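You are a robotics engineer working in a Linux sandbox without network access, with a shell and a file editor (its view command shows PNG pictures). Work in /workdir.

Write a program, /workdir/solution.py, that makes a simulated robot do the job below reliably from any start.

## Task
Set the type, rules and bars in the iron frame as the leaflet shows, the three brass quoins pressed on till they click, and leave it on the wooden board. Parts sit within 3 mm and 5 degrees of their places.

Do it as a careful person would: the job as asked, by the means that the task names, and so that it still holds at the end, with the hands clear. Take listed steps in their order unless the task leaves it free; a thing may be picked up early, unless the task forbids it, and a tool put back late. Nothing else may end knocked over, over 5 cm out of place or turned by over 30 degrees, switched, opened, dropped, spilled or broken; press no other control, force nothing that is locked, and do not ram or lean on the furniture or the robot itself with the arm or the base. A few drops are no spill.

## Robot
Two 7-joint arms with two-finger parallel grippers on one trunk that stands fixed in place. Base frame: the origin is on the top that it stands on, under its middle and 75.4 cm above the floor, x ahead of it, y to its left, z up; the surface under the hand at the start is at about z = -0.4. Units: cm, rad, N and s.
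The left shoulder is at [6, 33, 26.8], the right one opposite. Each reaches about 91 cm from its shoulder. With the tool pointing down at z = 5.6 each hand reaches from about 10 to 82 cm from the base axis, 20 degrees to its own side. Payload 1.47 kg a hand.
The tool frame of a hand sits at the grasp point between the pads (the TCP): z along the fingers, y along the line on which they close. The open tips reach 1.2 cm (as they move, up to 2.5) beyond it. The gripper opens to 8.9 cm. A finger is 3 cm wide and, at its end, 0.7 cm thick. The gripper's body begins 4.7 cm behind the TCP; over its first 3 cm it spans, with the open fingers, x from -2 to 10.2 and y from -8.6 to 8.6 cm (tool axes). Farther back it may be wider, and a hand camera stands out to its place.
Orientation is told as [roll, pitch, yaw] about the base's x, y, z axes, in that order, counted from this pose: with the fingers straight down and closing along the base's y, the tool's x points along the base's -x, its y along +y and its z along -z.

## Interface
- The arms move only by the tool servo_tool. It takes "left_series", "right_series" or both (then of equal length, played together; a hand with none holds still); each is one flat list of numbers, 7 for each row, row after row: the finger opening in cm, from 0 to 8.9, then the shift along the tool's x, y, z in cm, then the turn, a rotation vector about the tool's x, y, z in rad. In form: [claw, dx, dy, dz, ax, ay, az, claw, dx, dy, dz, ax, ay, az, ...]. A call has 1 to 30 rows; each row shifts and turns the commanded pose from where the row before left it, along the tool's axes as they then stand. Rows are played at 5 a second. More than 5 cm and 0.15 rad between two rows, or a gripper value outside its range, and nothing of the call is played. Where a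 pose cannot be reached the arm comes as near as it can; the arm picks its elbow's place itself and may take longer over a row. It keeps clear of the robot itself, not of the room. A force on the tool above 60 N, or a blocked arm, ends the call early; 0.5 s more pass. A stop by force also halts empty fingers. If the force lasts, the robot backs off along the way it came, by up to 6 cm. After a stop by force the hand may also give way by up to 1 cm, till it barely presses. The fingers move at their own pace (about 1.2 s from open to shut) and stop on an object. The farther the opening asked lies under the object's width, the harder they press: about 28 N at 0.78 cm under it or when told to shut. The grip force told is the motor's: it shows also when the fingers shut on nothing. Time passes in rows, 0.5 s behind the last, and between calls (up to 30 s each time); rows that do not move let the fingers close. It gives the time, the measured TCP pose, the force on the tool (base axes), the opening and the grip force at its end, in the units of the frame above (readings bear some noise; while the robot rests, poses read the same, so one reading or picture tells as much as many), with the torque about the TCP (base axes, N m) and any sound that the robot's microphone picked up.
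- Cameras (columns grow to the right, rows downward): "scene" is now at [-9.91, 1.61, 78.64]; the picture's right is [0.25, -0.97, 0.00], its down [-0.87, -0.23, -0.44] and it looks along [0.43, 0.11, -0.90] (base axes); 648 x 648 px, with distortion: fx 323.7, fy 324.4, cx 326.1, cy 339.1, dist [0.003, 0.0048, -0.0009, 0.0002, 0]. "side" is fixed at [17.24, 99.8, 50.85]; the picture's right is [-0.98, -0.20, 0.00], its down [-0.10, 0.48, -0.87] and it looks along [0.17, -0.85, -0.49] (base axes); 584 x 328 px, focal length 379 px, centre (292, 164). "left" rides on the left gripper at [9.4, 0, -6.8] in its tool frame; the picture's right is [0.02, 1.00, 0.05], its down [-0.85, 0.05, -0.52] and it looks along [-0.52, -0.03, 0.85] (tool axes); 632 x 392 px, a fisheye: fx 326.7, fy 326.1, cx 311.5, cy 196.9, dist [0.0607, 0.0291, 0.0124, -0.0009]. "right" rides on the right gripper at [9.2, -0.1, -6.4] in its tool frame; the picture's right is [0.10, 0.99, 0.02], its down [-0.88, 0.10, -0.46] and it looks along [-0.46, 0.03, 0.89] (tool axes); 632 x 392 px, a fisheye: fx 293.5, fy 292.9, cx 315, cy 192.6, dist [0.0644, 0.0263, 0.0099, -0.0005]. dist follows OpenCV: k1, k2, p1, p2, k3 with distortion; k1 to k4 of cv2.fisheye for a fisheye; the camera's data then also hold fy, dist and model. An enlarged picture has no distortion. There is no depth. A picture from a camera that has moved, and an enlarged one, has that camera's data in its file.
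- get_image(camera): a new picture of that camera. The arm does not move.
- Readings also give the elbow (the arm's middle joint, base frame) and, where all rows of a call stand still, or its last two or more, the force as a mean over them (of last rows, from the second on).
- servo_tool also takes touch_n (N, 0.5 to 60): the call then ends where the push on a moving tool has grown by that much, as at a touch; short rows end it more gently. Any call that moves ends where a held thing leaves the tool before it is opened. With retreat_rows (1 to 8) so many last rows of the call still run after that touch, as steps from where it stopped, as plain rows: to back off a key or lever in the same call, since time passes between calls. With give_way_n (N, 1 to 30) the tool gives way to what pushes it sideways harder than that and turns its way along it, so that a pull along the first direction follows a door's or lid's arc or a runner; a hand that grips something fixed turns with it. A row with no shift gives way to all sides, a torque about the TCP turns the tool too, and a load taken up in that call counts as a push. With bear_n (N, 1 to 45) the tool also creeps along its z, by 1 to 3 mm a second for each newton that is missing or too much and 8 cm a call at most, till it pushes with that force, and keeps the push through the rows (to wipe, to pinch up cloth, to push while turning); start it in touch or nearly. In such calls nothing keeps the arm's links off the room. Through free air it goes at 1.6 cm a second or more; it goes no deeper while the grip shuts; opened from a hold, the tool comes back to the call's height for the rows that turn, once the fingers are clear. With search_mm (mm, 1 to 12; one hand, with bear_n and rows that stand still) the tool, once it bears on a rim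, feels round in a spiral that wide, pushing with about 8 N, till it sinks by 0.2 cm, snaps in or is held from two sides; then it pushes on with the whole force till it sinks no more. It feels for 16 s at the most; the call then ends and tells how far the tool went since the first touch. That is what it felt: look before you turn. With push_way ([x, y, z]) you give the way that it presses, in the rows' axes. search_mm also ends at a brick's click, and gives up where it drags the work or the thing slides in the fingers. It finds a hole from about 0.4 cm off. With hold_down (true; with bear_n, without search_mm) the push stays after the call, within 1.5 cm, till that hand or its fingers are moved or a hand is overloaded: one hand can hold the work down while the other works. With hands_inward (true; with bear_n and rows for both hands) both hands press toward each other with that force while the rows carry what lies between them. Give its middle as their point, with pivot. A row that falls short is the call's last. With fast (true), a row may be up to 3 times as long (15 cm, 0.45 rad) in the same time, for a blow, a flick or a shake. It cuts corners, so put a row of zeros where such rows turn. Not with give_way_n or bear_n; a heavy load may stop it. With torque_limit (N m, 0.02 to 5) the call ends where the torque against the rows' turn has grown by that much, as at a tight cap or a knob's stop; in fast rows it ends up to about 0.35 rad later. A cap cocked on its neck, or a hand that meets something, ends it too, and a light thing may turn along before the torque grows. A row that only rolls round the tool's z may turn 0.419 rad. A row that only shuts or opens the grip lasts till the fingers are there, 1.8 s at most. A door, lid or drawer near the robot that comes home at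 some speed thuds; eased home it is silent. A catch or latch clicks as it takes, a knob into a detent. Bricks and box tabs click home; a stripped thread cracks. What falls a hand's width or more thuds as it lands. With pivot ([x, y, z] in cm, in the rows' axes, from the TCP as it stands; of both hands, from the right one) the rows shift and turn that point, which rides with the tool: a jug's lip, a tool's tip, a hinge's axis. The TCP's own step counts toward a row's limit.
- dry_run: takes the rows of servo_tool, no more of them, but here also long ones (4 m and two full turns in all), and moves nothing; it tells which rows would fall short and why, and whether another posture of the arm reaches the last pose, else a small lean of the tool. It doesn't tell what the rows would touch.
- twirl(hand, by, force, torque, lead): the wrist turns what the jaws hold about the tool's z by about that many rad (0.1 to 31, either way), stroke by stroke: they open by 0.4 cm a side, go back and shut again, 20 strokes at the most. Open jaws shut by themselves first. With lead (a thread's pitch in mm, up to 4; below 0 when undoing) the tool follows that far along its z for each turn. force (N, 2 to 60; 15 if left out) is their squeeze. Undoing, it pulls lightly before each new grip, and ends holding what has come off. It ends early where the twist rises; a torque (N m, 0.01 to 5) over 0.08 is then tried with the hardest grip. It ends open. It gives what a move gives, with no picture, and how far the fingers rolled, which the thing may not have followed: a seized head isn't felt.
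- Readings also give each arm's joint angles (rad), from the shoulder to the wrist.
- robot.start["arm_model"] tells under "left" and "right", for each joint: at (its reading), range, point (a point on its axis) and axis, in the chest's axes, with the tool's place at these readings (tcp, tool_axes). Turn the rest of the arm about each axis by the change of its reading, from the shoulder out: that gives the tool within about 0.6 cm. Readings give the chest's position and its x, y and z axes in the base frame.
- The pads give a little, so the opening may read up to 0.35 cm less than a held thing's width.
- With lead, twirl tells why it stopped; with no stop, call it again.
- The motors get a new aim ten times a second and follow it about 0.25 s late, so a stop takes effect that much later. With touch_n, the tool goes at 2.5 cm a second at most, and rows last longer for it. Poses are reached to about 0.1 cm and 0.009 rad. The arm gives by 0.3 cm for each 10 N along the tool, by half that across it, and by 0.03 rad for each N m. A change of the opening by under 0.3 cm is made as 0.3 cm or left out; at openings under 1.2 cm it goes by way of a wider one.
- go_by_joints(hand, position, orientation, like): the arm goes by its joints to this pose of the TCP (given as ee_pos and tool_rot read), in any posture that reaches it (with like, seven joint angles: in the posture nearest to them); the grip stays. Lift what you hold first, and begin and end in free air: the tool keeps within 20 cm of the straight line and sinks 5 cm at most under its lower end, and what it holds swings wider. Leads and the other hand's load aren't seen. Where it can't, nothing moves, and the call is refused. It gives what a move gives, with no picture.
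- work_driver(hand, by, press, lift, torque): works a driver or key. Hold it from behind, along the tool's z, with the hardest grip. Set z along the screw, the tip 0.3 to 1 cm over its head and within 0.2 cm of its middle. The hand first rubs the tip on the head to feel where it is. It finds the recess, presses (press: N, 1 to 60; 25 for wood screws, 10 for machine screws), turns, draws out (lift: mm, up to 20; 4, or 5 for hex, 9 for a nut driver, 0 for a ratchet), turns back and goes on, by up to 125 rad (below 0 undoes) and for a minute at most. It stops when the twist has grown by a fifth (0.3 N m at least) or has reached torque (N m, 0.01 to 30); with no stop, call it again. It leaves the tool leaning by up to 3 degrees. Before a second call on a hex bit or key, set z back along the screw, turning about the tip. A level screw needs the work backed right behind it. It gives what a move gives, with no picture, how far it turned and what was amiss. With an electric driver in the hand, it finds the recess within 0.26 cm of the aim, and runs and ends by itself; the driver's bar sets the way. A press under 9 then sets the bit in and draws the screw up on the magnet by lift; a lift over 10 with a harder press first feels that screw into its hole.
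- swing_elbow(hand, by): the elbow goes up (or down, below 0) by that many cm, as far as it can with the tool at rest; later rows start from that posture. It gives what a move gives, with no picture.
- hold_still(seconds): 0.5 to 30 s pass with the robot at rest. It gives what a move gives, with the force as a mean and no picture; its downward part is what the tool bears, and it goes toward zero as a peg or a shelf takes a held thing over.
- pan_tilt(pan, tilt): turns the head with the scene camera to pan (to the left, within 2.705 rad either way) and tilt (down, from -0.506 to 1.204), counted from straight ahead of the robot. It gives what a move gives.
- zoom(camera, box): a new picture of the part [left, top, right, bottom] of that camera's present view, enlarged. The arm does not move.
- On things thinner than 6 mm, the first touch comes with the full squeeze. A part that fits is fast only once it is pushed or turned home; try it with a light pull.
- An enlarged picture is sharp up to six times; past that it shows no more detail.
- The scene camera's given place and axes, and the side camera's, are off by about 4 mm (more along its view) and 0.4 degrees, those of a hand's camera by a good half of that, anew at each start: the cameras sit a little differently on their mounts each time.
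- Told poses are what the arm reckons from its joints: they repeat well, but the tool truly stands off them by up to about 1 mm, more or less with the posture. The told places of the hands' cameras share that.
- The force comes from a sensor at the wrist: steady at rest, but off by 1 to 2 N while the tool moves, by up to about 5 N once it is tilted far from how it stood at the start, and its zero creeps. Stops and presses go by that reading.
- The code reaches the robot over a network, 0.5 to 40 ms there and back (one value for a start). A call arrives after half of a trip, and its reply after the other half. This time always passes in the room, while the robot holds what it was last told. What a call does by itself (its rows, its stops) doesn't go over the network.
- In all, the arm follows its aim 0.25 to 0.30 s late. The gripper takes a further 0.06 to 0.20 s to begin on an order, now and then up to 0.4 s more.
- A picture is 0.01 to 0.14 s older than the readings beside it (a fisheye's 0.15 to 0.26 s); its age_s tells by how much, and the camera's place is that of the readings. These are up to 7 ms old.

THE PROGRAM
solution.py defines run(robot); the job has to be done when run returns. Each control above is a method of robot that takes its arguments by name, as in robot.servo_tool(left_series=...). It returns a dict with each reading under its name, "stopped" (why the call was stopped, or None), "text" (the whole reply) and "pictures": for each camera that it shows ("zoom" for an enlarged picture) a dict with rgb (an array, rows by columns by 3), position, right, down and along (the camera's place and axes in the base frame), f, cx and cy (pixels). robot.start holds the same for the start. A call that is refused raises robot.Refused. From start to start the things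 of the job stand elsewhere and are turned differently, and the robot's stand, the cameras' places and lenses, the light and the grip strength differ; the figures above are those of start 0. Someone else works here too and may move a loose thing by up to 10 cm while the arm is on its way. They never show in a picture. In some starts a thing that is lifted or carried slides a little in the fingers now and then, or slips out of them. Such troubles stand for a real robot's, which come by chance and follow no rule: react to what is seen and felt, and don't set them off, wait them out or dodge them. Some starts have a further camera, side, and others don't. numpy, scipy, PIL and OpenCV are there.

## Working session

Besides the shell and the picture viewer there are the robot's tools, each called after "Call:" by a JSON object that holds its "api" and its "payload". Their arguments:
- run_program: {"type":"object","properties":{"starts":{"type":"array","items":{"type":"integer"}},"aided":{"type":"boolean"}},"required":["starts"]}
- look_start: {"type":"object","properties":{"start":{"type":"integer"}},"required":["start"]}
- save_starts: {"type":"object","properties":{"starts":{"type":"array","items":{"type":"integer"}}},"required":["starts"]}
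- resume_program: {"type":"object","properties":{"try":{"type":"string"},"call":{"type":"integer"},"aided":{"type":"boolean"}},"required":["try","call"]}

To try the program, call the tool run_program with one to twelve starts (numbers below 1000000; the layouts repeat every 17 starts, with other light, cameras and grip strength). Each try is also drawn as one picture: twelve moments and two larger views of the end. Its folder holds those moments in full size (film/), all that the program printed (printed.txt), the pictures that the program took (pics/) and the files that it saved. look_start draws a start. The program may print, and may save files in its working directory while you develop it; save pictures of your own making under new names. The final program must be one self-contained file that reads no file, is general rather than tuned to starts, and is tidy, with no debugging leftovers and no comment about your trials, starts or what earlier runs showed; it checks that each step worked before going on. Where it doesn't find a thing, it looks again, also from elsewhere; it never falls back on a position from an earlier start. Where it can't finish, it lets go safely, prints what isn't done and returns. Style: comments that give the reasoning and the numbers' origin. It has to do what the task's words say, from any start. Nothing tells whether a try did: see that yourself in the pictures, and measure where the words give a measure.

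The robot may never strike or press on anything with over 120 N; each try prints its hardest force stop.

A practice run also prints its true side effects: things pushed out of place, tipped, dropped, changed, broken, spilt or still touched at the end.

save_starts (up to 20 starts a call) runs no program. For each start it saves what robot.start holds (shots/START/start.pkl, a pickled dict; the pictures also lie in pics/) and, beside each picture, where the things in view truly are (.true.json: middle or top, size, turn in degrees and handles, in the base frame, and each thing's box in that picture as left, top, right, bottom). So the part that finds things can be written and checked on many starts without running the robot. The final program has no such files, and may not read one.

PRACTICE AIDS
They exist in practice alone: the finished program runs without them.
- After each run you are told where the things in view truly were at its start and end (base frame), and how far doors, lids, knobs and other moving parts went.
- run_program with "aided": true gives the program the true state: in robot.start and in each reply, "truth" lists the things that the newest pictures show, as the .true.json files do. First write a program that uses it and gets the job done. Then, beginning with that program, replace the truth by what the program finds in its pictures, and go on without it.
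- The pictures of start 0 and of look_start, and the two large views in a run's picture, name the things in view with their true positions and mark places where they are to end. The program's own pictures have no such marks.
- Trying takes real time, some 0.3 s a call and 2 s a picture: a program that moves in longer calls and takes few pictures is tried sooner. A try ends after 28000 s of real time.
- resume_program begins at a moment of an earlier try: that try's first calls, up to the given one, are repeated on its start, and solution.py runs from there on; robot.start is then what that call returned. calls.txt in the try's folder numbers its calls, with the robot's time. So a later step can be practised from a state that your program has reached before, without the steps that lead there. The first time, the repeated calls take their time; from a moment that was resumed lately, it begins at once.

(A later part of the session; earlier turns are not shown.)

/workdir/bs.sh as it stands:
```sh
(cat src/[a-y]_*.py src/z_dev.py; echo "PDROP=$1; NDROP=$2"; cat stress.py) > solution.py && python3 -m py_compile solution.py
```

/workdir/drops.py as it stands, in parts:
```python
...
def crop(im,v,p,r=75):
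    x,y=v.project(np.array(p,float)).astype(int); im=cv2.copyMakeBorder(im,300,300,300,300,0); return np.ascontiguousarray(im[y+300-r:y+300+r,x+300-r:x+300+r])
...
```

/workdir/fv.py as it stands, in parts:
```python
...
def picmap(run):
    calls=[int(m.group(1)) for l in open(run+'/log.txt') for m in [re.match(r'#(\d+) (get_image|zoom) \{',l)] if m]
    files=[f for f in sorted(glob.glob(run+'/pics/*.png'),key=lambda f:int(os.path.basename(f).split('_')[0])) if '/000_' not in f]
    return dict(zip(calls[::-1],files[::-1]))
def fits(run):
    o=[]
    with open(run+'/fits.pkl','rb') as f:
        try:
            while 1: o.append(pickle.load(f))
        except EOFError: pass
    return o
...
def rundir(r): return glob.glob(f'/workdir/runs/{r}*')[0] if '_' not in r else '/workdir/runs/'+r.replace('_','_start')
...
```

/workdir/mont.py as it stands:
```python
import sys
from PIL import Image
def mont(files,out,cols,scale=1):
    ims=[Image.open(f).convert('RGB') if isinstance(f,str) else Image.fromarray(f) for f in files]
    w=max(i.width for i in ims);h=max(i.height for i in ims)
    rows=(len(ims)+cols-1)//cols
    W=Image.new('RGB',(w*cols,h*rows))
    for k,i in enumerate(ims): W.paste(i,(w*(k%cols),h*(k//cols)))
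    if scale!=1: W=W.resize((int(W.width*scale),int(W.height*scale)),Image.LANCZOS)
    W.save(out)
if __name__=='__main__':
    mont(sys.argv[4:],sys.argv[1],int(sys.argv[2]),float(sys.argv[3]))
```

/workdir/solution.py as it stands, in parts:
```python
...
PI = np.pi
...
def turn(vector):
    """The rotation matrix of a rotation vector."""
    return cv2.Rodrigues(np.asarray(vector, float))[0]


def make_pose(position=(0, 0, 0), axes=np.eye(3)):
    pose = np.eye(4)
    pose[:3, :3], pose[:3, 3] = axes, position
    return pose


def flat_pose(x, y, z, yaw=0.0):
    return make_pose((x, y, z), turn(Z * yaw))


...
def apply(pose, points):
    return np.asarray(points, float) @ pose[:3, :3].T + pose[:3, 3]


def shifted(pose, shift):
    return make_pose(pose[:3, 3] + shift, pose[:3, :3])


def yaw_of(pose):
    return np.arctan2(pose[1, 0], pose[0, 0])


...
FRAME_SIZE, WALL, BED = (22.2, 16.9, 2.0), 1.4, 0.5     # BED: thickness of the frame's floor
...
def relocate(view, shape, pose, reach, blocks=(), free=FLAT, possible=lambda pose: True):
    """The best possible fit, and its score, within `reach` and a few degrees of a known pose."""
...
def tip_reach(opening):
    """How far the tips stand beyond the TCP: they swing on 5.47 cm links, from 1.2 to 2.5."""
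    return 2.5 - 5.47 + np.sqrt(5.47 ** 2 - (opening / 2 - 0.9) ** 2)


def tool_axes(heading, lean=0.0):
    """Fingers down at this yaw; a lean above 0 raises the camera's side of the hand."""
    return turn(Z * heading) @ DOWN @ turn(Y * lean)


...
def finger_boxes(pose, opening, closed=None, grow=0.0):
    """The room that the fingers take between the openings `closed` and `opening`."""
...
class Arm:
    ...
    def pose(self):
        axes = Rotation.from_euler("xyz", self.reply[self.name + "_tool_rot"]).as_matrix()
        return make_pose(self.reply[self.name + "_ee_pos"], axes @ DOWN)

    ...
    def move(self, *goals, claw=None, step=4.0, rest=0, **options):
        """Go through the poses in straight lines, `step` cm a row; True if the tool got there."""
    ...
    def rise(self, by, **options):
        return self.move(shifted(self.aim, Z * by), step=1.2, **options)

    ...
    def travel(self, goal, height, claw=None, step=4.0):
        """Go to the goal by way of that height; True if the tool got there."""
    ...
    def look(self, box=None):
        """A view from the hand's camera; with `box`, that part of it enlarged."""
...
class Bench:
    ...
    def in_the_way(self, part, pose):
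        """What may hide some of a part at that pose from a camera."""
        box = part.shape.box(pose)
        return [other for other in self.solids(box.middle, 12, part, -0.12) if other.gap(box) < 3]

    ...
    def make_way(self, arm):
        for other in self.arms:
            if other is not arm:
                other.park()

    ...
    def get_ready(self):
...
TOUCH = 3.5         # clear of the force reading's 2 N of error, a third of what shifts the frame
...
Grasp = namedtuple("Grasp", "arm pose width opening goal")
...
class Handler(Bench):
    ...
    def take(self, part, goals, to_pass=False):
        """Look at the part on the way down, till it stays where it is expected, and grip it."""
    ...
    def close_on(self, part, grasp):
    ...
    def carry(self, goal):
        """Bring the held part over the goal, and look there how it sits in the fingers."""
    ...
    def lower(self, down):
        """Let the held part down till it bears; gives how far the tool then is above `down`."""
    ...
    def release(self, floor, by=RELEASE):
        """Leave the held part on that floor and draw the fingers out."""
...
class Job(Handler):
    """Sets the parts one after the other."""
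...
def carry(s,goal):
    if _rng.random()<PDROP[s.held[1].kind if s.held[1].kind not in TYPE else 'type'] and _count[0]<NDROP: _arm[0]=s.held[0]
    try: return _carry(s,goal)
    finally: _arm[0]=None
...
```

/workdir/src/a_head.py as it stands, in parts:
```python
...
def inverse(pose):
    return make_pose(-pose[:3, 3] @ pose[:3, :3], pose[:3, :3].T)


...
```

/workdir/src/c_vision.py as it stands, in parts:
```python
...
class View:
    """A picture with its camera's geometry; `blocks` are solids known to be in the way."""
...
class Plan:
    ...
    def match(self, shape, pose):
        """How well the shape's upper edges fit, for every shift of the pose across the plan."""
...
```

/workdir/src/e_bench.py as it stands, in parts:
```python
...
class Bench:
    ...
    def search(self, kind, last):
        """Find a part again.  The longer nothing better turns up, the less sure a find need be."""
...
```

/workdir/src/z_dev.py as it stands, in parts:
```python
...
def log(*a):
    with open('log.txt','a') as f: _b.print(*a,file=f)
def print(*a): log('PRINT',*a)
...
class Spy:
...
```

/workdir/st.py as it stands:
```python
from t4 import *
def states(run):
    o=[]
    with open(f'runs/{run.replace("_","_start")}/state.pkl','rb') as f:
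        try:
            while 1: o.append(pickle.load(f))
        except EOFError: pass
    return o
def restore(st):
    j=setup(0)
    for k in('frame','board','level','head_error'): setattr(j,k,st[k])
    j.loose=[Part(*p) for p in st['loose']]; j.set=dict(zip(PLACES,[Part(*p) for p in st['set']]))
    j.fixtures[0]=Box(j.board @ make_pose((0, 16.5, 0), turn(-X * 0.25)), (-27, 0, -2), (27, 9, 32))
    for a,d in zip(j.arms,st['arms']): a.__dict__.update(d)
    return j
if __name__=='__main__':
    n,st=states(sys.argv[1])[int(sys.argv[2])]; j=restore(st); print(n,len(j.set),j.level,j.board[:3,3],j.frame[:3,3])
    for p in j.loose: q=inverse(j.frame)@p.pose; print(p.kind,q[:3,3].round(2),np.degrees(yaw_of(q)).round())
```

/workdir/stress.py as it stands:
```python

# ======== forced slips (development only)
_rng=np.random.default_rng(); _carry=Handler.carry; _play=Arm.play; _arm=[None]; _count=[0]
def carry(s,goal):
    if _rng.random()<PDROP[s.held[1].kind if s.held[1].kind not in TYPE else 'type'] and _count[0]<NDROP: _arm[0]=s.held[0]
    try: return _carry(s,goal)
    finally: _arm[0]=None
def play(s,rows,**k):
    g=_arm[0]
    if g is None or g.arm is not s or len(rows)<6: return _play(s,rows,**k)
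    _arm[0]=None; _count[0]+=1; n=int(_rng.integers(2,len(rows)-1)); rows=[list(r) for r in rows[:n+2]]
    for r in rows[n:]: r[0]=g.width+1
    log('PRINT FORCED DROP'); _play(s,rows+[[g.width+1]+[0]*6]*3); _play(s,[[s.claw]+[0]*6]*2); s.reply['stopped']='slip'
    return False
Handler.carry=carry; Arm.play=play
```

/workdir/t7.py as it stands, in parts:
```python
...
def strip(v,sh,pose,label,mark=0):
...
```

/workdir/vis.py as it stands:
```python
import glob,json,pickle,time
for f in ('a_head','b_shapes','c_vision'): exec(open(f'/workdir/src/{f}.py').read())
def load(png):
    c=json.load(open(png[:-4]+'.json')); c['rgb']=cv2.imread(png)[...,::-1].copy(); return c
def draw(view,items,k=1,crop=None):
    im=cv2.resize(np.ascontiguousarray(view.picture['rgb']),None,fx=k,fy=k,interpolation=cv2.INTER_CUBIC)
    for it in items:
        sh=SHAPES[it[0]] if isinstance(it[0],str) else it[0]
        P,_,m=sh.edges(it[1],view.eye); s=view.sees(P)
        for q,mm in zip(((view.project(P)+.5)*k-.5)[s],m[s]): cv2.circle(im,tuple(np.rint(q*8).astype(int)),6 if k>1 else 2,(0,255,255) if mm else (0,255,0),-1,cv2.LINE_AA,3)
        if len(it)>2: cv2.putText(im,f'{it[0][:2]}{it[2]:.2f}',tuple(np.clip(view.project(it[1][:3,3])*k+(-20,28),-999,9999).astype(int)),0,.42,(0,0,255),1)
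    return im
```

```bash
cd /workdir; cat > tr.py <<'E'
import sys,glob,re
for d in sorted(glob.glob(f'runs/{sys.argv[1].replace("_","_start")}*')):
    L=open(d+'/log.txt').read().split('\n'); print('\n##',d[5:],L[-2]); n=None; last=None
    for i,l in enumerate(L):
        m=re.match(r'#(\d+) ',l)
        if m: n=m.group(1)
        if l.startswith('====='): step=l[6:].rsplit(' ',1)[0]
        o=None
        if l.startswith('PRINT') or 'Trouble:' in l or 'Error' in l: o=l.replace('PRINT ','').replace('the ','')[:42]+'@'+n
        if l.startswith('  >>') and 'check_set' not in l and 'put_aside' not in l: o=l[5:].replace("'",'').replace(' []','')
        m=re.match(r' +look_for .* (t\d+)\) (\S+)',l)
        if m: o='%s/%s'%m.groups()
        if l.startswith('FINAL') or 'SLID' in l: o=l.strip().replace(', ',' ')
        if o:
            if 'step' in dir() and step!=last: print('\n ['+step+']',end=' '); last=step
            print(o,end='; ')
E
python3 tr.py 020
```

```text
## 020_start136 real 5738 cpu 1575

 [N] SLID N [-0.03 -0.    0.44] 0.8; 
 [P] FORCED DROP@178; P did not come along@180; t90/0.74; move_aside [P]; move_aside [P]; make_room [P]; drag_clear [P]; t90/0.83; move_aside [P]; move_aside [P]; make_room [P]; drag_clear [P]; t90/0.80; move_aside [P]; move_aside [P]; make_room [P]; drag_clear [P]; t90/0.81; move_aside [P]; move_aside [P]; make_room [P]; drag_clear [P]; t90/0.82; move_aside [P]; hand_over; SLID P [ 0.15 -0.    0.24] 25.4; FORCED DROP@299; P did not come along@301; t0/1.02; 
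 [rule] FORCED DROP@421; rule did not come along@423; t81/0.78; move_aside [rule]; move_aside [rule]; make_room [rule]; drag_clear [rule]; t90/0.79; move_aside [rule]; hand_over; SLID rule [ 0.3  -0.    0.66] 5.9; SLID rule [-0.61  0.   -0.  ] -0.0; 
 [D] SLID D [-0.02 -0.    0.4 ] 0.1; 
 [S] S is not where it was@661; t0/1.03; 
 [rule] FORCED DROP@732; rule did not come along@734; t14/0.68; t15/0.67; 
 [quoin] FORCED DROP@871; quoin did not come along@873; t0/0.70; 
 [T] move_aside [quoin]; make_room [T]; drag_clear [T]; t83/0.77; move_aside [S]; make_room [S]; move_aside [T]; drag_clear [S]; t0/0.90; move_aside [S]; make_room [S]; move_aside [T]; drag_clear [S]; t0/0.95; move_aside [S]; make_room [S]; move_aside [T]; drag_clear [S]; t0/0.94; move_aside [S]; make_room [S]; move_aside [T]; drag_clear [S]; t0/0.95; move_aside [S]; make_room [S]; move_aside [T]; drag_clear [S]; t0/0.97; move_aside [S]; make_room [S]; move_aside [T]; drag_clear [S]; t0/0.94; move_aside [S]; make_room [S]; move_aside [T]; drag_clear [S]; t0/0.96; move_aside [S]; make_room [S]; move_aside [T]; move_aside [short bar]; drag_clear [S]; t0/0.98; move_aside [short bar]; make_room [short bar]; move_aside [S]; drag_clear [short bar]; t0/0.84; 
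 [rule] move_aside [T]; make_room [T]; move_aside [S]; drag_clear [T]; t90/0.85; move_aside [S]; make_room [S]; move_aside [short bar]; move_aside [T]; drag_clear [S]; t0/0.97; move_aside [short bar]; make_room [short bar]; move_aside [rule]; move_aside [S]; drag_clear [short bar]; t0/0.84; move_aside [T]; make_room [T]; move_aside [S]; drag_clear [T]; t90/0.88; move_aside [S]; make_room [S]; move_aside [T]; move_aside [short bar]; drag_clear [S]; t0/0.93; move_aside [short bar]; make_room [short bar]; move_aside [rule]; move_aside [S]; drag_clear [short bar]; t0/0.86; move_aside [T]; make_room [T]; move_aside [S]; drag_clear [T]; t90/0.90; move_aside [S]; make_room [S]; move_aside [short bar]; move_aside [T]; drag_clear [S]; t0/0.92; move_aside [short bar]; make_room [short bar]; move_aside [rule]; move_aside [S]; drag_clear [short bar]; t0/0.81; move_aside [T]; make_room [T]; move_aside [S]; drag_clear [T]; t90/0.91; move_aside [S]; make_room [S]; move_aside [T]; move_aside [short bar]; drag_clear [S]; t0/0.96; move_aside [short bar]; make_room [short bar]; move_aside [S]; move_aside [rule]; drag_clear [short bar]; t0/0.83; FINAL 13 [[0.03 -0.09 0.1]]; Not set: rule, T, S, short bar, quoin, quo@1178; 
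## 020_start137 real 3271 cpu 741

 [O] FORCED DROP@293; O did not come along@295; t0/1.11; FORCED DROP@329; O did not come along@331; t0/1.01; 
 [long bar] finger did not get behind long bar@576; t0/0.78; finger did not get behind long bar@617; t0/0.81; make_room [long bar]; drag_clear [long bar]; t0/0.77; make_room [long bar]; drag_clear [long bar]; t0/0.87; make_room [long bar]; drag_clear [long bar]; t0/0.81; make_room [long bar]; drag_clear [long bar]; t0/0.77; make_room [long bar]; drag_clear [long bar]; t0/0.84; make_room [long bar]; drag_clear [long bar]; t0/0.76; make_room [long bar]; drag_clear [long bar]; t0/0.75; make_room [long bar]; drag_clear [long bar]; t0/0.74; make_room [long bar]; drag_clear [long bar]; t0/0.79; make_room [long bar]; drag_clear [long bar]; t0/0.75; FINAL 15 []; Not set: long bar, short bar, quoin, quoin@776; 
## 020_start138 real 8517 cpu 2719

 [O] SLID O [-0.1  -0.    0.31] 2.0; 
 [long bar] t84/0.49; t0/0.46; t90/0.37; t89/0.50; t82/0.38; t11/0.52; fingers did not close on long bar@572; t8/0.47; t0/0.47; t11/0.50; t19/0.51; t0/0.51; t0/0.49; FORCED DROP@673; long bar did not come along@675; t0/0.54; t12/0.48; t0/0.58; t12/0.48; SLID long bar [0.59 0.   0.16] -4.0; long bar is not where it was put@762; t24/0.51; t7/0.48; t88/0.47; t82/0.41; t61/0.35; t60/0.45; long bar is not where it was@885; t82/0.56; t89/0.48; t7/0.52; t82/0.51; t20/0.51; move_aside [long bar]; move_aside [long bar]; make_room [long bar]; drag_clear [long bar]; t31/0.47; t89/0.49; t60/0.50; t82/0.39; t61/0.35; t11/0.48; move_aside [long bar]; long bar is not where it was@1108; t4/0.50; t60/0.52; t5/0.50; t24/0.50; t86/0.43; move_aside [long bar]; fingers did not close on long bar@1221; t88/0.60; t60/0.56; t7/0.49; t86/0.43; move_aside [long bar]; move_aside [long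 bar]; make_room [long bar]; drag_clear [long bar]; t74/0.47; t6/0.52; t60/0.51; t82/0.42; t62/0.35; make_room [long bar]; drag_clear [long bar]; t6/0.44; t90/0.48; t60/0.51; t82/0.41; t61/0.35; t9/0.51; move_aside [long bar]; long bar is not where it was@1531; t1/0.48; t84/0.47; t7/0.50; t3/0.50; t85/0.43; t11/0.49; t82/0.40; t61/0.35; t84/0.18; t72/0.40; t11/0.32; t81/0.43; t36/0.17; t63/0.48; t48/0.33; long bar is nowhere to be seen@1739; FINAL 15 []; Not set: long bar, short bar, quoin, quoin@1757; 
## 020_start140 real 6013 cpu 1592

 [N] FORCED DROP@116; N did not come along@118; t90/0.75; move_aside [N]; hand_over; 
 [P] FORCED DROP@230; P did not come along@232; t90/0.82; move_aside [P]; hand_over; FORCED DROP@283; P did not come along@285; t90/0.87; move_aside [P]; hand_over; 
 [star] FORCED DROP@412; star did not come along@414; t82/0.45; t177/0.44; t10/0.63; star is not where it was@511; t96/0.52; t168/0.43; t118/0.57; t91/0.45; move_aside [star]; star is not where it was@622; t90/0.55; t108/0.43; t36/0.56; t90/0.44; star is not where it was@721; t93/0.47; t176/0.43; t175/0.54; t90/0.46; t90/0.48; move_aside [star]; fingers did not close on star@840; t88/0.60; t107/0.51; t62/0.54; t75/0.49; move_aside [star]; star is not where it was@932; t171/0.42; t115/0.47; t172/0.51; t75/0.67; move_aside [star]; move_aside [star]; make_room [star]; move_aside [rule]; move_aside [star]; fingers did not close on star@1051; t79/0.57; t77/0.62; t88/0.36; move_aside [star]; star is not where it was@1139; t105/0.67; t76/0.64; move_aside [star]; star is not where it was@1237; t77/0.62; t77/0.59; t104/0.38; move_aside [star]; hand did not get over star@1338; t76/0.64; t77/0.61; t88/0.38; move_aside [star]; fingers did not close on star@1449; FINAL 6 []; Not set: star, rule, O, I,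 D, U, T, S, rul@1466; 
## 020_start141 real 1947 cpu 190

 [rule] FORCED DROP@421; rule did not come along@423; t90/0.83; move_aside [rule]; hand_over; 
 [short bar] FORCED DROP@558; short bar did not come along@560; t0/0.85; 
 [quoin] SLID quoin [-0.31  0.    0.34] 5.2; FINAL 20 [[-0.01 -0.01 0.09] [0.08 -0.18 0.01] [0.01 -0.06 -0.06] [0.03 -0.02 -0.07] [0.08 0.0 -0.09]]; The forme is set and all three quoins have@733; 
## 020_start143 real 5051 cpu 1150

 [P] FORCED DROP@205; P did not come along@207; t90/0.80; move_aside [P]; hand_over; 
 [rule] FORCED DROP@356; rule did not come along@358; t0/0.70; FORCED DROP@398; rule did not come along@400; t96/0.65; t102/0.49; 
 [star] move_aside [rule]; make_room [rule]; move_aside [star]; drag_clear [rule]; t90/0.48; t79/0.50; t120/0.57; t96/0.46; move_aside [rule]; fingers did not close on rule@554; t83/0.57; t66/0.55; t69/0.51; t91/0.48; move_aside [rule]; make_room [rule]; move_aside [star]; drag_clear [rule]; t90/0.48; t72/0.55; t69/0.53; t96/0.43; t88/0.77; move_aside [rule]; 
 [rule] move_aside [rule]; hand_over; hands did not meet with rule@741; t90/0.82; move_aside [rule]; move_aside [rule]; make_room [rule]; move_aside [long bar]; FORCED DROP@778; long bar did not come along@780; t90/0.81; move_aside [rule]; hand_over; 
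 [long bar] move_aside [long bar]; hand_over; FORCED DROP@1131; long bar did not come along@1136; t63/0.64; t0/0.78; 
 [quoin] FINAL 20 [[0.04 0.0 0.16] [0.03 -0.12 0.1] [0.02 -0.02 0.01] [-0.01 -0.0 -0.01] [0.01 0.01 -0.0]]; The forme is set and all three quoins have@1334; 
## 020_start144 real 4951 cpu 1296

 [P] P is not where it was@175; t0/1.04; 
 [O] FORCED DROP@237; O did not come along@239; t0/1.13; 
 [rule] FORCED DROP@335; rule did not come along@340; t84/0.55; t104/0.68; move_aside [rule]; fingers did not close on rule@415; t8/0.70; FORCED DROP@455; rule did not come along@457; t90/0.66; t92/0.83; move_aside [rule]; hand_over; SLID rule [0.21 0.   0.17] -0.0; SLID rule [-0.53 -0.    0.  ] 0.0; FORCED DROP@617; rule did not come along@622; t83/0.58; t0/0.65; 
 [long bar] long bar does not go home@944; t66/0.84; 
 [T] move_aside [long bar]; make_room [long bar]; move_aside [T]; drag_clear [long bar]; t69/0.82; move_aside [long bar]; make_room [long bar]; move_aside [T]; drag_clear [long bar]; t70/0.86; move_aside [long bar]; make_room [long bar]; move_aside [T]; drag_clear [long bar]; t69/0.83; 
 [U] move_aside [T]; make_room [T]; move_aside [U]; move_aside [long bar]; drag_clear [T]; t90/0.92; move_aside [long bar]; make_room [long bar]; move_aside [U]; move_aside [T]; drag_clear [long bar]; t67/0.85; move_aside [T]; make_room [T]; move_aside [U]; move_aside [long bar]; drag_clear [T]; t90/0.88; move_aside [long bar]; make_room [long bar]; move_aside [U]; move_aside [T]; drag_clear [long bar]; t69/0.85; move_aside [T]; make_room [T]; move_aside [U]; move_aside [long bar]; drag_clear [T]; t90/0.89; move_aside [long bar]; make_room [long bar]; move_aside [U]; move_aside [T]; drag_clear [long bar]; t90/0.84; move_aside [T]; make_room [T]; move_aside [U]; move_aside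 [long bar]; drag_clear [T]; t90/0.87; move_aside [long bar]; make_room [long bar]; move_aside [U]; move_aside [T]; drag_clear [long bar]; t90/0.84; move_aside [T]; make_room [T]; move_aside [U]; move_aside [long bar]; drag_clear [T]; t90/0.89; move_aside [long bar]; make_room [long bar]; move_aside [U]; move_aside [T]; drag_clear [long bar]; t90/0.83; move_aside [T]; make_room [T]; move_aside [U]; move_aside [long bar]; drag_clear [T]; t90/0.84; move_aside [long bar]; make_room [long bar]; move_aside [U]; move_aside [T]; drag_clear [long bar]; t90/0.82; FINAL 13 []; Not set: U, T, long bar, short bar, quoin,@1158; 
## 020_start146 real 1994 cpu 220

 [T] FORCED DROP@399; T did not come along@402; t1/0.98; 
 [long bar] SLID long bar [ 0.62  0.   -0.13] -2.2; 
 [quoin] SLID quoin [-0.22 -0.    0.21] 4.9; FORCED DROP@616; quoin did not come along@618; t0/0.80; FORCED DROP@655; quoin did not come along@657; t0/0.81; FINAL 20 [[-0.01 -0.06 0.14] [0.05 0.04 0.17] [0.02 -0.04 0.05] [-0.01 0.02 0.09] [0.03 0.0 0.02]]; The forme is set and all three quoins have@734; 
```

```bash
cd /workdir && cat > lg.py <<'E'
import sys,re
run='runs/'+sys.argv[1].replace('_','_start'); L=open(run+'/log.txt').read().split('\n')
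a=sys.argv[2]; n=int(sys.argv[3]); pat=sys.argv[4] if len(sys.argv)>4 else '.'
i=[k for k,l in enumerate(L) if l.startswith('#'+a+' ' if a.isdigit() else '===== '+a)][0]
for l in L[i:i+n]:
    if 'dry_run' in l and 'short' not in l or not re.search(pat,l): continue
    l=re.sub(r" J \[.*?\]|\{'camera.*|\{'touch_n': 3.5\}|, |    |\d+\.\ds$",' ',l); l=re.sub(r'^(#\d+) [\d.]+ ',r'\1 ',l); l=re.sub(r"\['(.{40}).*'\]",r'\1',l); print(re.sub(' +',' ',l).replace('relocate ','')[:150])
E
python3 lg.py 020_136 "T 0" 75 "GAPS|get_image| T |INH"; python3 lg.py 020_144 "T 0" 75 "GAPS|get_image| T |INH"
```

```text
===== T 0
#639 get_image 
 T (45.44 22.36 0.53 y42.2 t0) 0.86 d0.02 
#641 get_image 
 T (45.38 22.33 0.53 y42.3 t0) 0.89 d0.06 
#645 get_image 
 INHAND 0.82 0.82
#652 get_image 
 T (28.90 8.98 1.03 y-97.5 t0) 0.82 d0.17 
 GAPS T [1.54 0.12] -0.1
#657 get_image 
 T (29.11 10.50 1.03 y-97.6 t0) 0.77 d0.02 
 GAPS T [-0.05 0.08] -0.0
#661 get_image 
#674 get_image 
===== T 0
#809 get_image 
 T (40.12 34.23 0.74 y-120.4 t0) 0.87 d0.05 
#811 get_image 
 T (40.13 34.25 0.74 y-120.4 t0) 0.91 d0.03 
#815 get_image 
 INHAND 0.83 0.87
#822 get_image 
 T (23.71 7.75 1.24 y-103.9 t0) 0.87 d0.03 
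 GAPS T [1.59 0.14] -0.1
#827 get_image 
 T (24.12 9.33 1.24 y-103.5 t0) 0.86 d0.04 
 GAPS T [-0.04 0.14] 0.4
#831 get_image 
#833 get_image 
#837 get_image 
 INHAND 0.72 0.73
#844 get_image 
 GAPS S [0.73 1.73] -5.2
```

```bash
cd /workdir && python3 lg.py 020_144 "S 0" 400 "GAPS|get_image|=====|PRINT" | tr '\n' ' ' | sed 's/get_image//g'; echo; python3 lg.py 020_136 "S 0" 500 "GAPS|get_image|=====|PRINT" | tr '\n' ' '| sed 's/get_image//g'
```

```text
===== S 0 #831   #833   #837   #844    GAPS S [0.73 1.73] -5.2 #849    GAPS S [0.57 0.01] -0.4 #854    GAPS S [-0.09 0.04] -0.1 ===== rule 0 #858   #860   #864   #870    GAPS rule [2. 1.65] -0.2 #879    GAPS rule [1.59 0.06] 0.4 #885    GAPS rule [-0.06 0.06] 0.4 ===== long bar 0 #893   #895   #902   #909    GAPS long bar [0.25 1.93] -0.1 #915    GAPS long bar [0.15 0.55] 0.5 #920    GAPS long bar [0.26 0.43] 0.4 #925    GAPS long bar [0.13 0.42] 0.3 #930    GAPS long bar [0.14 0.42] 0.3 #935    GAPS long bar [0.11 0.4 ] 0.3 #940    GAPS long bar [0.13 0.42] 0.4 PRINT the long bar does not go home ===== long bar 1 #957   #969   #971   #973   ===== T 0 #980   #982   #984   ===== T 1 #991   #993   #995   ===== T 2 #1002   #1004   #1006   ===== U 0 #1013   #1015   #1017   
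===== S 0 #661   PRINT the S is not where it was ===== S 1 #674   #689   #691   #693   ===== S 1 #700   #702   #706   #713    GAPS S [1.01 1.85] -11.6 #718    GAPS S [0.71 0.01] 0.1 #723    GAPS S [-0.19 0.03] 0.5 ===== rule 0 #728   #730   PRINT FORCED DROP PRINT the rule did not come along ===== rule 1 #744   #756   #758   #760   #767   #776   #778   #780   ===== rule 1 #787   #789   #793   #799    GAPS rule [2.03 1.72] -0.4 #808    GAPS rule [ 1.46 -0.01] -0.1 #814    GAPS rule [-0.04 0.05] 0.3 ===== long bar 0 #818   #820   #824   #831    GAPS long bar [0.15 0.42] 0.2 #836    GAPS long bar [0.14 0.02] 0.3 ===== short bar 0 #840   #842   #846   #853    GAPS short bar [0.33 0.24] 1.3 #858    GAPS short bar [0.04 0.25] 0.3 #863    GAPS short bar [ 0.08 -0.02] -0.4 ===== quoin 0 #867   #869   PRINT FORCED DROP PRINT the quoin did not come along ===== quoin 1 #883   #898   #900   #902   ===== T 0 #905   #907   #912   ===== T 1 #923   #925   #927   ===== T 2 #934   #936   
```

```bash
cd /workdir && OMP_NUM_THREADS=1 python3 fv.py 020 144:-837,144:-844,144:-854,136:-713,144:902,144:909 0.8 3; python3 lg.py 020_144 837 12;  python3 lg.py 020_144 902 14
```

```text
#837 get_image 
 INHAND 0.72 0.73
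 frame (25.61 11.43 0.74 y-103.6 t0) 0.65 d0.07 
 frame (25.61 11.43 0.74 y-103.6 t0) 0.65 d0.07 
#838 L [21.76 6.64 7.15] [0 0 -104] F [0.5 0.3 -0.6] w 4.21 27.3 
#839 L [21.82 6.6 4.12] [0 0 -104] F [0.1 0.5 0.5] w 4.21 27.5 ["stopped in row 12 (left hand): the force on the tool changed by as much as was asked;
#840 L [21.92 6.89 4.16] [0 0 -104] F [0.4 -0.8 0.1] w 4.21 27.6 
#841 L [21.85 6.95 4.15] [0 0 -104] F [-0.7 -0.5 -0.3] w 4.55 0.0 
#842 L [21.81 6.96 7.71] [0 0 -104] F [0.3 0.3 -0.7] w 4.61 0.0 
#843 L [23.26 6.37 7.68] [17 0 -104] F [0.4 -0.1 -0.5] w 8.87 0.0 
#844 get_image 
 frame (25.60 11.48 0.74 y-103.7 t0) 0.72 d0.05 
#902 get_image 
 INHAND 0.67 0.88
 frame (25.60 11.39 0.73 y-104.1 t0) 0.63 d0.04 
 frame (25.60 11.39 0.73 y-104.1 t0) 0.63 d0.04 
#903 R [21.29 14.03 7.82] [0 0 -104] F [-0.8 0.2 -0.6] w 1.19 20.1 
#904 R [21.28 13.97 6.21] [0 0 -104] F [-0.7 0.2 -0.5] w 1.19 20.0 
#905 R [21.63 13.96 6.18] [0 0 -104] F [-0.8 0.4 -0.7] w 1.19 20.3 
#906 R [21.62 13.95 6.18] [0 0 -104] F [-0.8 0.4 -0.4] w 1.51 0.1 
#907 R [21.65 13.87 9.74] [0 0 -104] F [-0.8 0.4 -0.1] w 1.51 0.1 
#908 R [20.51 9.7 7.66] [-18 0 166] F [-0.5 0.6 -0.2] w 8.84 0.1 
#909 get_image 
 frame (25.64 11.34 0.73 y-103.7 t0) 0.62 d0.06 
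 frame (25.64 11.34 0.73 y-103.7 t0) 0.62 d0.06 
 long bar (21.52 13.95 1.23 y77.5 t0) 0.24 d0.09 
```

View /workdir/v/a.png

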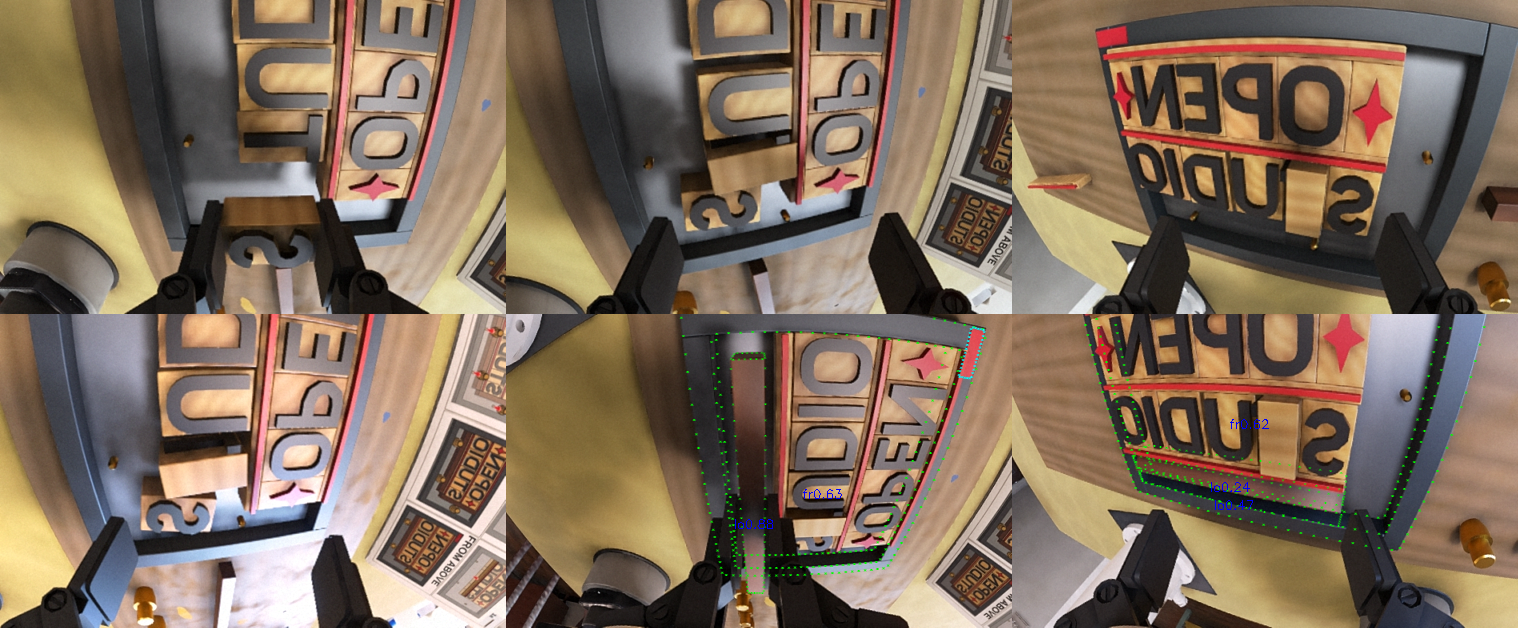

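```bash
cd /workdir && python3 lg.py 020_137 "long bar 0" 50 | tail -27; python3 lg.py 020_137 617 75 | grep -A9 drag_clear; grep -m6 "discover\|survey" runs/020_start138/log.txt | cut -c1-200|tail -3; grep -m1 "survey" runs/020_start138/log.txt | grep -o "\(rule\|[a-z]* bar\)([^)]*)"
```

```text
 frame (27.22 -17.46 -0.07 y-91.2 t0) 0.64 d0.05 
 frame (27.22 -17.46 -0.07 y-91.2 t0) 0.64 d0.05 
#553 R [22.41 -15.81 7.01] [0 0 -91] F [-0.2 0.5 -0.2] w 1.21 20.5 
#554 R [22.4 -15.9 5.41] [0 0 -91] F [-0.3 0.6 -0.2] w 1.21 19.6 
#555 R [22.76 -15.91 5.39] [0 0 -91] F [-0.3 0.6 -0.3] w 1.21 19.9 
#556 R [22.77 -15.88 5.39] [0 0 -91] F [-0.3 0.7 0.1] w 1.51 0.1 
#557 R [22.84 -15.85 8.91] [0 0 -91] F [-0.1 0.6 0.1] w 1.51 0.0 
#558 R [23.91 -18.46 6.84] [-18 0 179] F [-0.2 0.7 -0.1] w 8.87 0.0 ["right hand out of reach approached as far as the arm can: row 14 (row 14: the ar
#559 R [23.9 -18.44 14.05] [-18 0 179] F [-0.6 0.5 -0.5] w 8.87 0.1 
#560 R [24.9 -17.45 14.08] [-18 0 179] F [-0.4 0.7 -0.2] w 8.87 0.0 
#561 R [24.66 -17.33 13.98] [-18 0 179] F [-0.4 0.7 0.0] w 8.87 0.1 {'hand': 'right' 'position': [24.66863278114738 -17.3465816035568 14.0] 'like': [0
#562 R [22.93 -19.98 7.68] [-18 0 179] F [-0.2 0.5 0.0] w 8.87 0.0 ["right hand out of reach approached as far as the arm can: row 2 (row 2: the arm w
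#563 get_image 
 frame (27.26 -17.58 -0.07 y-90.9 t0) 0.54 d0.12 
 frame (27.26 -17.58 -0.07 y-90.9 t0) 0.54 d0.12 
 long bar (22.64 -15.89 0.43 y88.5 t0) 0.61 d0.12 
 GAPS long bar [0.1 0.3] -0.5
#564 R [22.92 -19.99 13.99] [-18 0 179] F [-0.1 0.6 -0.4] w 8.87 0.0 
#565 R [24.94 -17.93 13.95] [-18 0 179] F [-0.4 0.6 -0.1] w 8.87 0.1 
#566 R [24.94 -17.98 13.98] [-18 0 179] F [-0.1 0.8 -0.1] w 8.87 0.0 {'hand': 'right' 'position': [24.93 -17.98 14.0] 'like': [0.670733983768081 0.0 0
#567 R [25.86 -15.93 6.17] [11 0 -91] F [-0.3 0.6 0.2] w 8.87 0.1 
#568 R [25.77 -15.93 3.77] [11 0 -91] F [-0.3 0.3 0.1] w 8.87 0.0 
#569 R [26.48 -15.94 3.75] [11 0 -91] F [-2.7 0.6 0.9] w 8.87 0.2 
#570 R [26.3 -15.94 7.22] [11 0 -91] F [0.1 0.5 -0.1] w 8.87 0.2 
#571 get_image 
 frame (27.21 -17.46 -0.07 y-91.2 t0) 0.70 d0.13 
 frame (27.21 -17.46 -0.07 y-91.2 t0) 0.70 d0.13 
 >> drag_clear ['long bar']
#647 R [22.8 -16.07 6.58] [0 0 89] F [0.0 0.5 0.2] w 0.0 20.8 
#648 R [22.8 -16.05 6.6] [0 0 89] F [-0.1 0.5 0.2] w 0.0 20.3 
#649 R [22.84 -16.07 4.62] [0 0 89] F [-0.3 0.3 0.6] w 0.0 20.2 ["stopped in row 16 (right hand): the force on the tool changed by as much as was aske
#650 R [22.46 -16.94 4.63] [0 0 89] F [-0.1 0.3 0.3] w 0.0 21.2 {'touch_n': 7.0} 
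#651 R [22.39 -16.97 9.6] [0 0 89] F [-0.3 0.2 0.0] w 0.0 20.6 
#652 R [22.92 -15.73 14.01] [0 0 111] F [0.0 0.3 0.0] w 8.87 0.2 
#653 get_image 
#654 R [22.9 -15.72 13.99] [0 0 -135] F [-0.3 0.4 0.0] w 8.87 0.1 
#655 get_image 
    discover missing ['long bar'] 1.3s
    discover missing ['long bar'] 1.0s
    discover missing ['long bar'] 0.9s
rule(39.66 -25.72 0.87 y108.9 t0)
rule(42.51 -24.63 0.87 y104.9 t0)
short bar(35.04 -24.55 0.87 y109.7 t0)
rule(45.59 -25.62 0.87 y104.0 t0)
```

```bash
cd /workdir && cat > hv.py <<'E'
from fv import *
from drops import crop
run=rundir(sys.argv[1]); pm=picmap(run); ims=[]
for c in sys.argv[2].split(','):
    v=View(load(pm[int(c)])); ims.append(cv2.resize(crop(v.picture['rgb'],v,eval(sys.argv[3]),int(sys.argv[4])),(480,480)))
mont(ims,'v/a.png',3)
E
grep -m8 zoom runs/020_start138/log.txt | tr '\n' ' '; python3 lg.py 020_138 "long bar 0" 200 "get_image|look_for" | tr '\n' ' '; OMP_NUM_THREADS=1 python3 hv.py 020_138 5,7 "(36,-28,1)" 180
```

```text
#11 zoom {'camera': 'scene'}  #12 zoom {'camera': 'scene'}  #13 zoom {'camera': 'scene'}  #44 zoom {'camera': 'left'}  #47 zoom {'camera': 'right'}  #53 zoom {'camera': 'left'}  #59 zoom {'camera': 'right'}  #62 zoom {'camera': 'left'}  #498 get_image  #500 get_image  #502 get_image   look_for long bar (36.76 -2.37 4.42 y102.9 t84) 0.49  #509 get_image  #523 get_image  #525 get_image  #527 get_image   look_for long bar (42.60 -37.45 0.87 y11.2 t0) 0.46  #529 get_image  #531 get_image  #533 get_image   look_for long bar (25.82 -4.78 5.27 y-78.7 t90) 0.37  #538 get_image  #540 get_image  #542 get_image   look_for long bar (37.97 0.96 3.61 y103.0 t89) 0.50  #545 get_image  #547 get_image  #549 get_image   look_for long bar (15.65 7.17 0.13 y-77.0 t82) 0.38  #555 get_image  #557 get_image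  #559 get_image   look_for long bar (35.63 -26.36 2.48 y109.6 t11) 0.52  #566 get_image  #569 get_image  #585 get_image  #600 get_image  #602 get_image  #604 get_image   look_for long bar (35.45 -25.84 2.59 y109.6 t8) 0.47  #611 get_image  #625 get_image  #627 get_image  #629 get_image   look_for long bar (42.62 -37.42 0.87 y-168.8 t0) 0.47  #631 get_image  #633 get_image  #635 get_image   look_for long bar (35.62 -26.33 2.51 y109.6 t11) 0.50  #640 get_image  #642 get_image  #644 get_image   look_for long bar (36.43 -28.50 2.80 y109.7 t19) 0.51  #646 get_image  Traceback (most recent call last):
  File "/workdir/hv.py", line 5, in <module>
    v=View(load(pm[int(c)])); ims.append(cv2.resize(crop(v.picture['rgb'],v,eval(sys.argv[3]),int(sys.argv[4])),(480,480)))
                ~~^^^^^^^^
KeyError: 5
```

View /workdir/v/a.png

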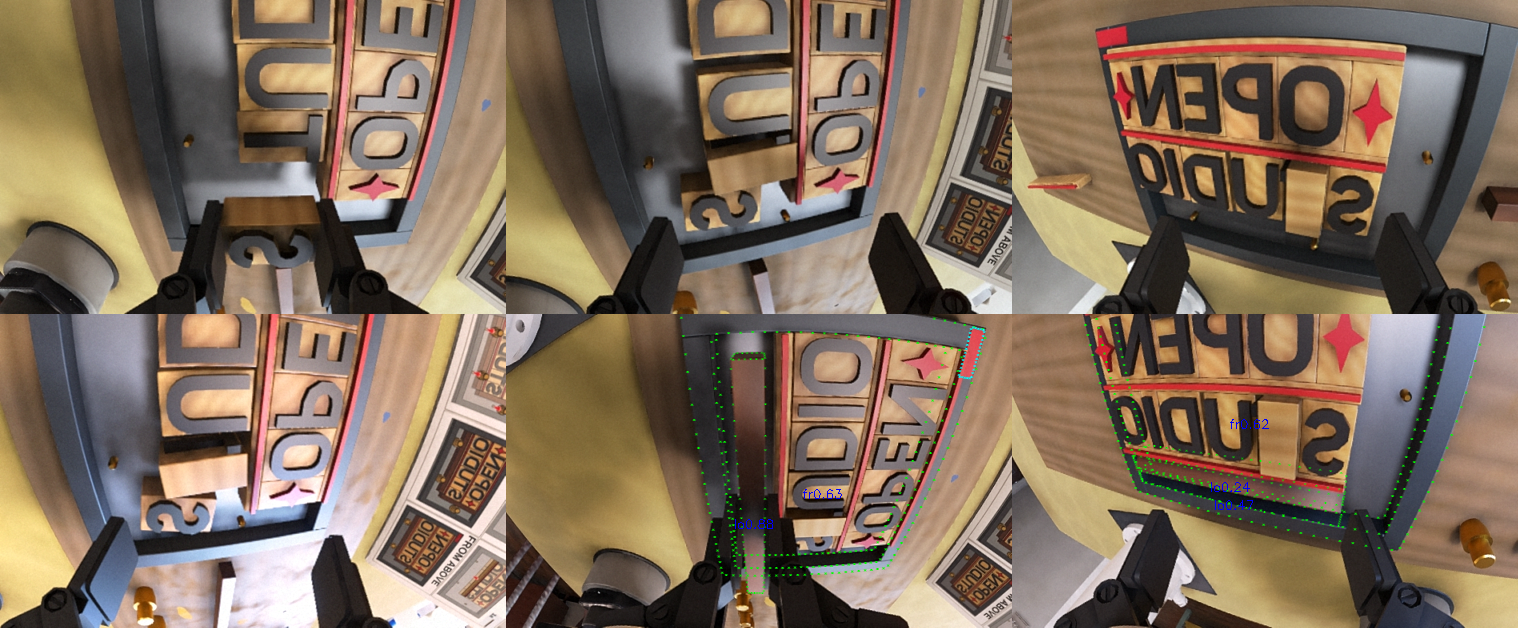

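```bash
cd /workdir && OMP_NUM_THREADS=1 python3 hv.py 020_138 11,13,557 "(36,-28,1)" 180
```

```text
(no output)
```

View /workdir/v/a.png

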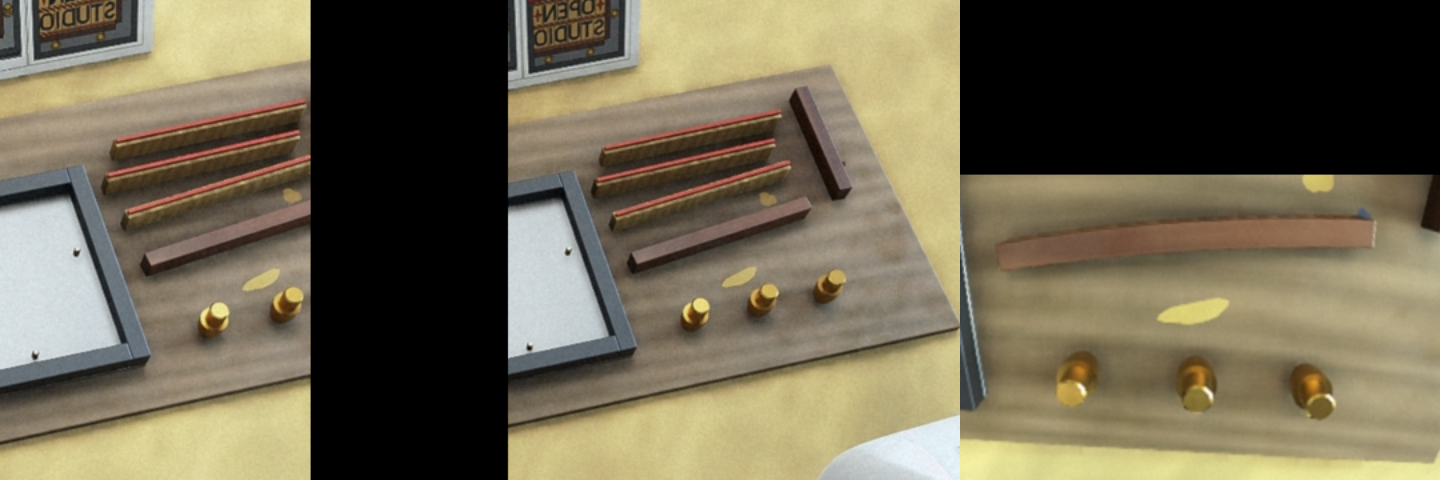

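```bash
cd /workdir && OMP_NUM_THREADS=1 python3 hv.py 020_144 902,909,915 "(21.5,13,2)" 110; python3 lg.py 020_144 895 14; python3 - <<'E'
import sys; sys.path.insert(0,'/workdir')
from fv import *
for s,c in(('144',902),):
    for f in fits(rundir('020_'+s)):
        if f[0]==c and 'bar' in f[3]:
            d=inverse(f[4])@f[5]; print(d[:3,3].round(2),np.degrees(Rotation.from_matrix(d[:3,:3]).as_rotvec()).round(1))
E
grep -h -A40 "===== .* bar 0" runs/020*/log.txt | grep -E "GAPS.*bar|INHAND|=====" | tr '\n' ' ' | sed 's/ \+/ /g; s/===== /\n/g; s/GAPS [a-z]* bar//g' | grep bar
```

```text
#895 get_image 
 long bar (20.68 -9.11 0.73 y81.3 t0) 0.74 d0.05 
 choose_grasp right h-99 tilt0 w1.2 o2.40 (20.68 -9.11 0.73 y81.3 t0) 
#896 R [20.7 -9.12 4.36] [0 0 -99] F [-0.8 0.3 -0.4] w 2.41 0.1 
#897 R [20.7 -9.12 4.36] [0 0 -99] F [-0.8 0.3 -0.4] w 1.19 20.5 
#898 R [20.7 -9.15 14.14] [0 0 -99] F [-0.8 0.3 -0.8] w 1.19 19.9 
#899 R [20.7 -9.15 14.1] [0 0 -99] F [-0.8 0.2 -0.7] w 1.19 20.1 
#900 R [20.67 -9.12 13.93] [0 0 -99] F [-0.8 0.6 -0.7] w 1.19 20.4 {'hand': 'right' 'position': [20.686574962046013 -9.115155587893943 14.0] 'like': [
#901 R [20.81 13.56 8.37] [0 0 -104] F [-0.7 0.4 -0.8] w 1.19 19.9 
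#902 get_image 
 INHAND 0.67 0.88
 frame (25.60 11.39 0.73 y-104.1 t0) 0.63 d0.04 
 frame (25.60 11.39 0.73 y-104.1 t0) 0.63 d0.04 
#903 R [21.29 14.03 7.82] [0 0 -104] F [-0.8 0.2 -0.6] w 1.19 20.1 
[ 0.04 -0.07  0.21] [-0.  -0.3  0.2]
long bar 0 INHAND 0.79 0.91  [0.15 0.42] 0.2  [0.14 0.02] 0.3 
short bar 0 INHAND 0.79 0.83  [0.33 0.24] 1.3  [0.04 0.25] 0.3 
long bar 0 INHAND 0.87 0.9  [0.1 0.3] -0.5 
long bar 0 
long bar 0 INHAND 0.71 0.91  [0.23 0.24] -0.5 
short bar 0 
short bar 1 
long bar 0 INHAND 0.89 0.91 
short bar 0 INHAND 0.81 0.82  [0.19 0.14] 0.8 
long bar 0 INHAND 0.67 0.88  [0.25 1.93] -0.1 
long bar 0 INHAND 0.76 0.92  [0.68 0.14] -0.4  [0.06 0.16] -0.1 
short bar 0 INHAND 0.83 0.9  [0.13 0.24] -0.7  [0.11 0.02] -0.5 
```

View /workdir/v/a.png

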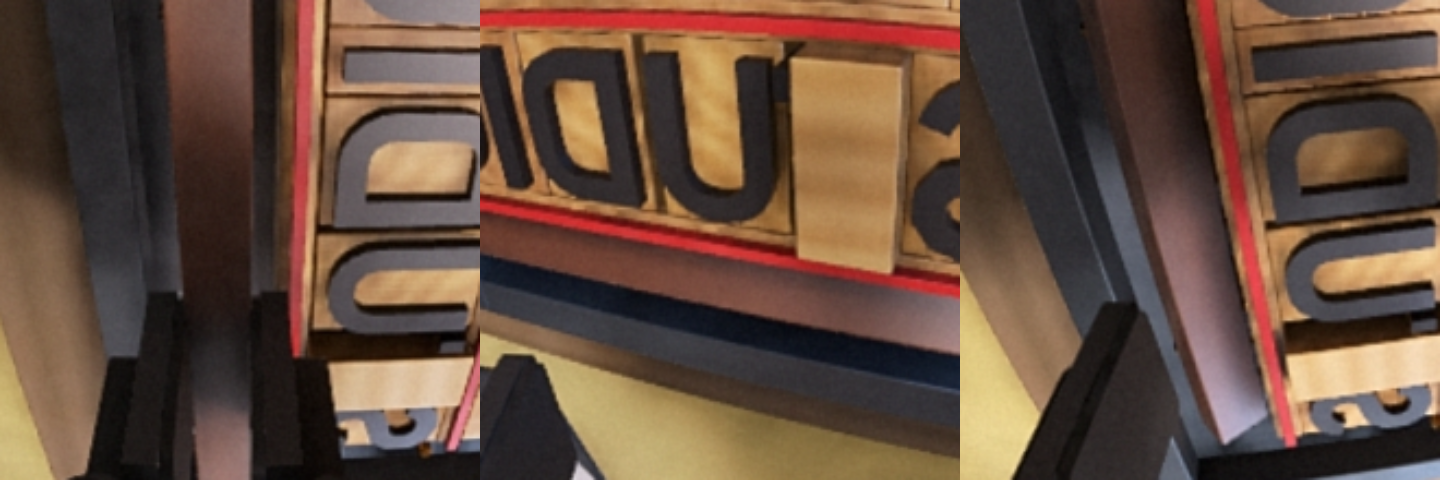

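```bash
cd /workdir && cat > /tmp/exp3.py <<'E'

def run(robot):
    job=Job(Spy(robot)); job.get_ready(); arm=job.arms[1]; job.make_way(arm)
    for kind in ('long bar','short bar'):
      part=[p for p in job.loose if p.kind==kind][0]; L=part.shape.size[0]
      goal=job.frame@flat_pose(0,3.2 if kind=='long bar' else -2.5,BED)
      job.take(part,[goal,goal@flat_pose(0,0,0,PI)]); goal=job.held[0].goal; job.carry(goal); job.lower(goal@inverse(job.held[1].pose)); part=job.release(BED,1)
      for name,along,tips,H,tilt in (('flat',0,1.05,2.48,0),('end',L/2-1.5,1.05,2.48,1),('over',L/2-.25,.95,1.85,1)):
        o=[]
        for k in range(6):
          try:
            sg=np.sign(part.pose[:3,0]@job.frame[:3,0])
            tool=make_pose(apply(part.pose,(sg*along,0,tips+tip_reach(1.2))),tool_axes(yaw_of(part.pose)+(0 if sg>0 else PI)))
            arm.travel(shifted(tool,Z*3),tool[2,3]+3,2.4); job.close_on(part,Grasp(arm,tool,1.2,2.4,goal)); job.loose.remove(part); part=job.held[1]
            t=goal@inverse(part.pose); far=apply(goal,(-sg*L/2,0,0))
            if tilt: t=make_pose(far,turn(-job.frame[:3,1]*(H-tips-.05)/(L/2+along-1.5)))@shifted(t,-far)
            t=shifted(t,Z*(arm.level+BED+H-min(b.foot for b in finger_boxes(t,1.2))))
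            arm.rise(3); arm.move(shifted(t,Z*1.5),step=1); arm.move(t,step=.3,touch_n=TOUCH)
            part=job.release(BED); was=part.pose; arm.move(rest=2); v=arm.look()
            p,s=relocate(v,part.shape,was,1.5,job.in_the_way(part,was)); part.pose=p; d=inverse(was)@p
            o.append('%.2f,%.2f,%.1f/%.1f'%(d[0,3]*sg,d[1,3]*sg,np.degrees(yaw_of(d)),s))
          except Trouble as e: o.append(str(e)); arm.rise(5); break
        _b.print(kind,name,' '.join(o))
E
cat src/[a-y]_*.py src/z_dev.py /tmp/exp3.py > solution.py
```

```text
(no output)
```

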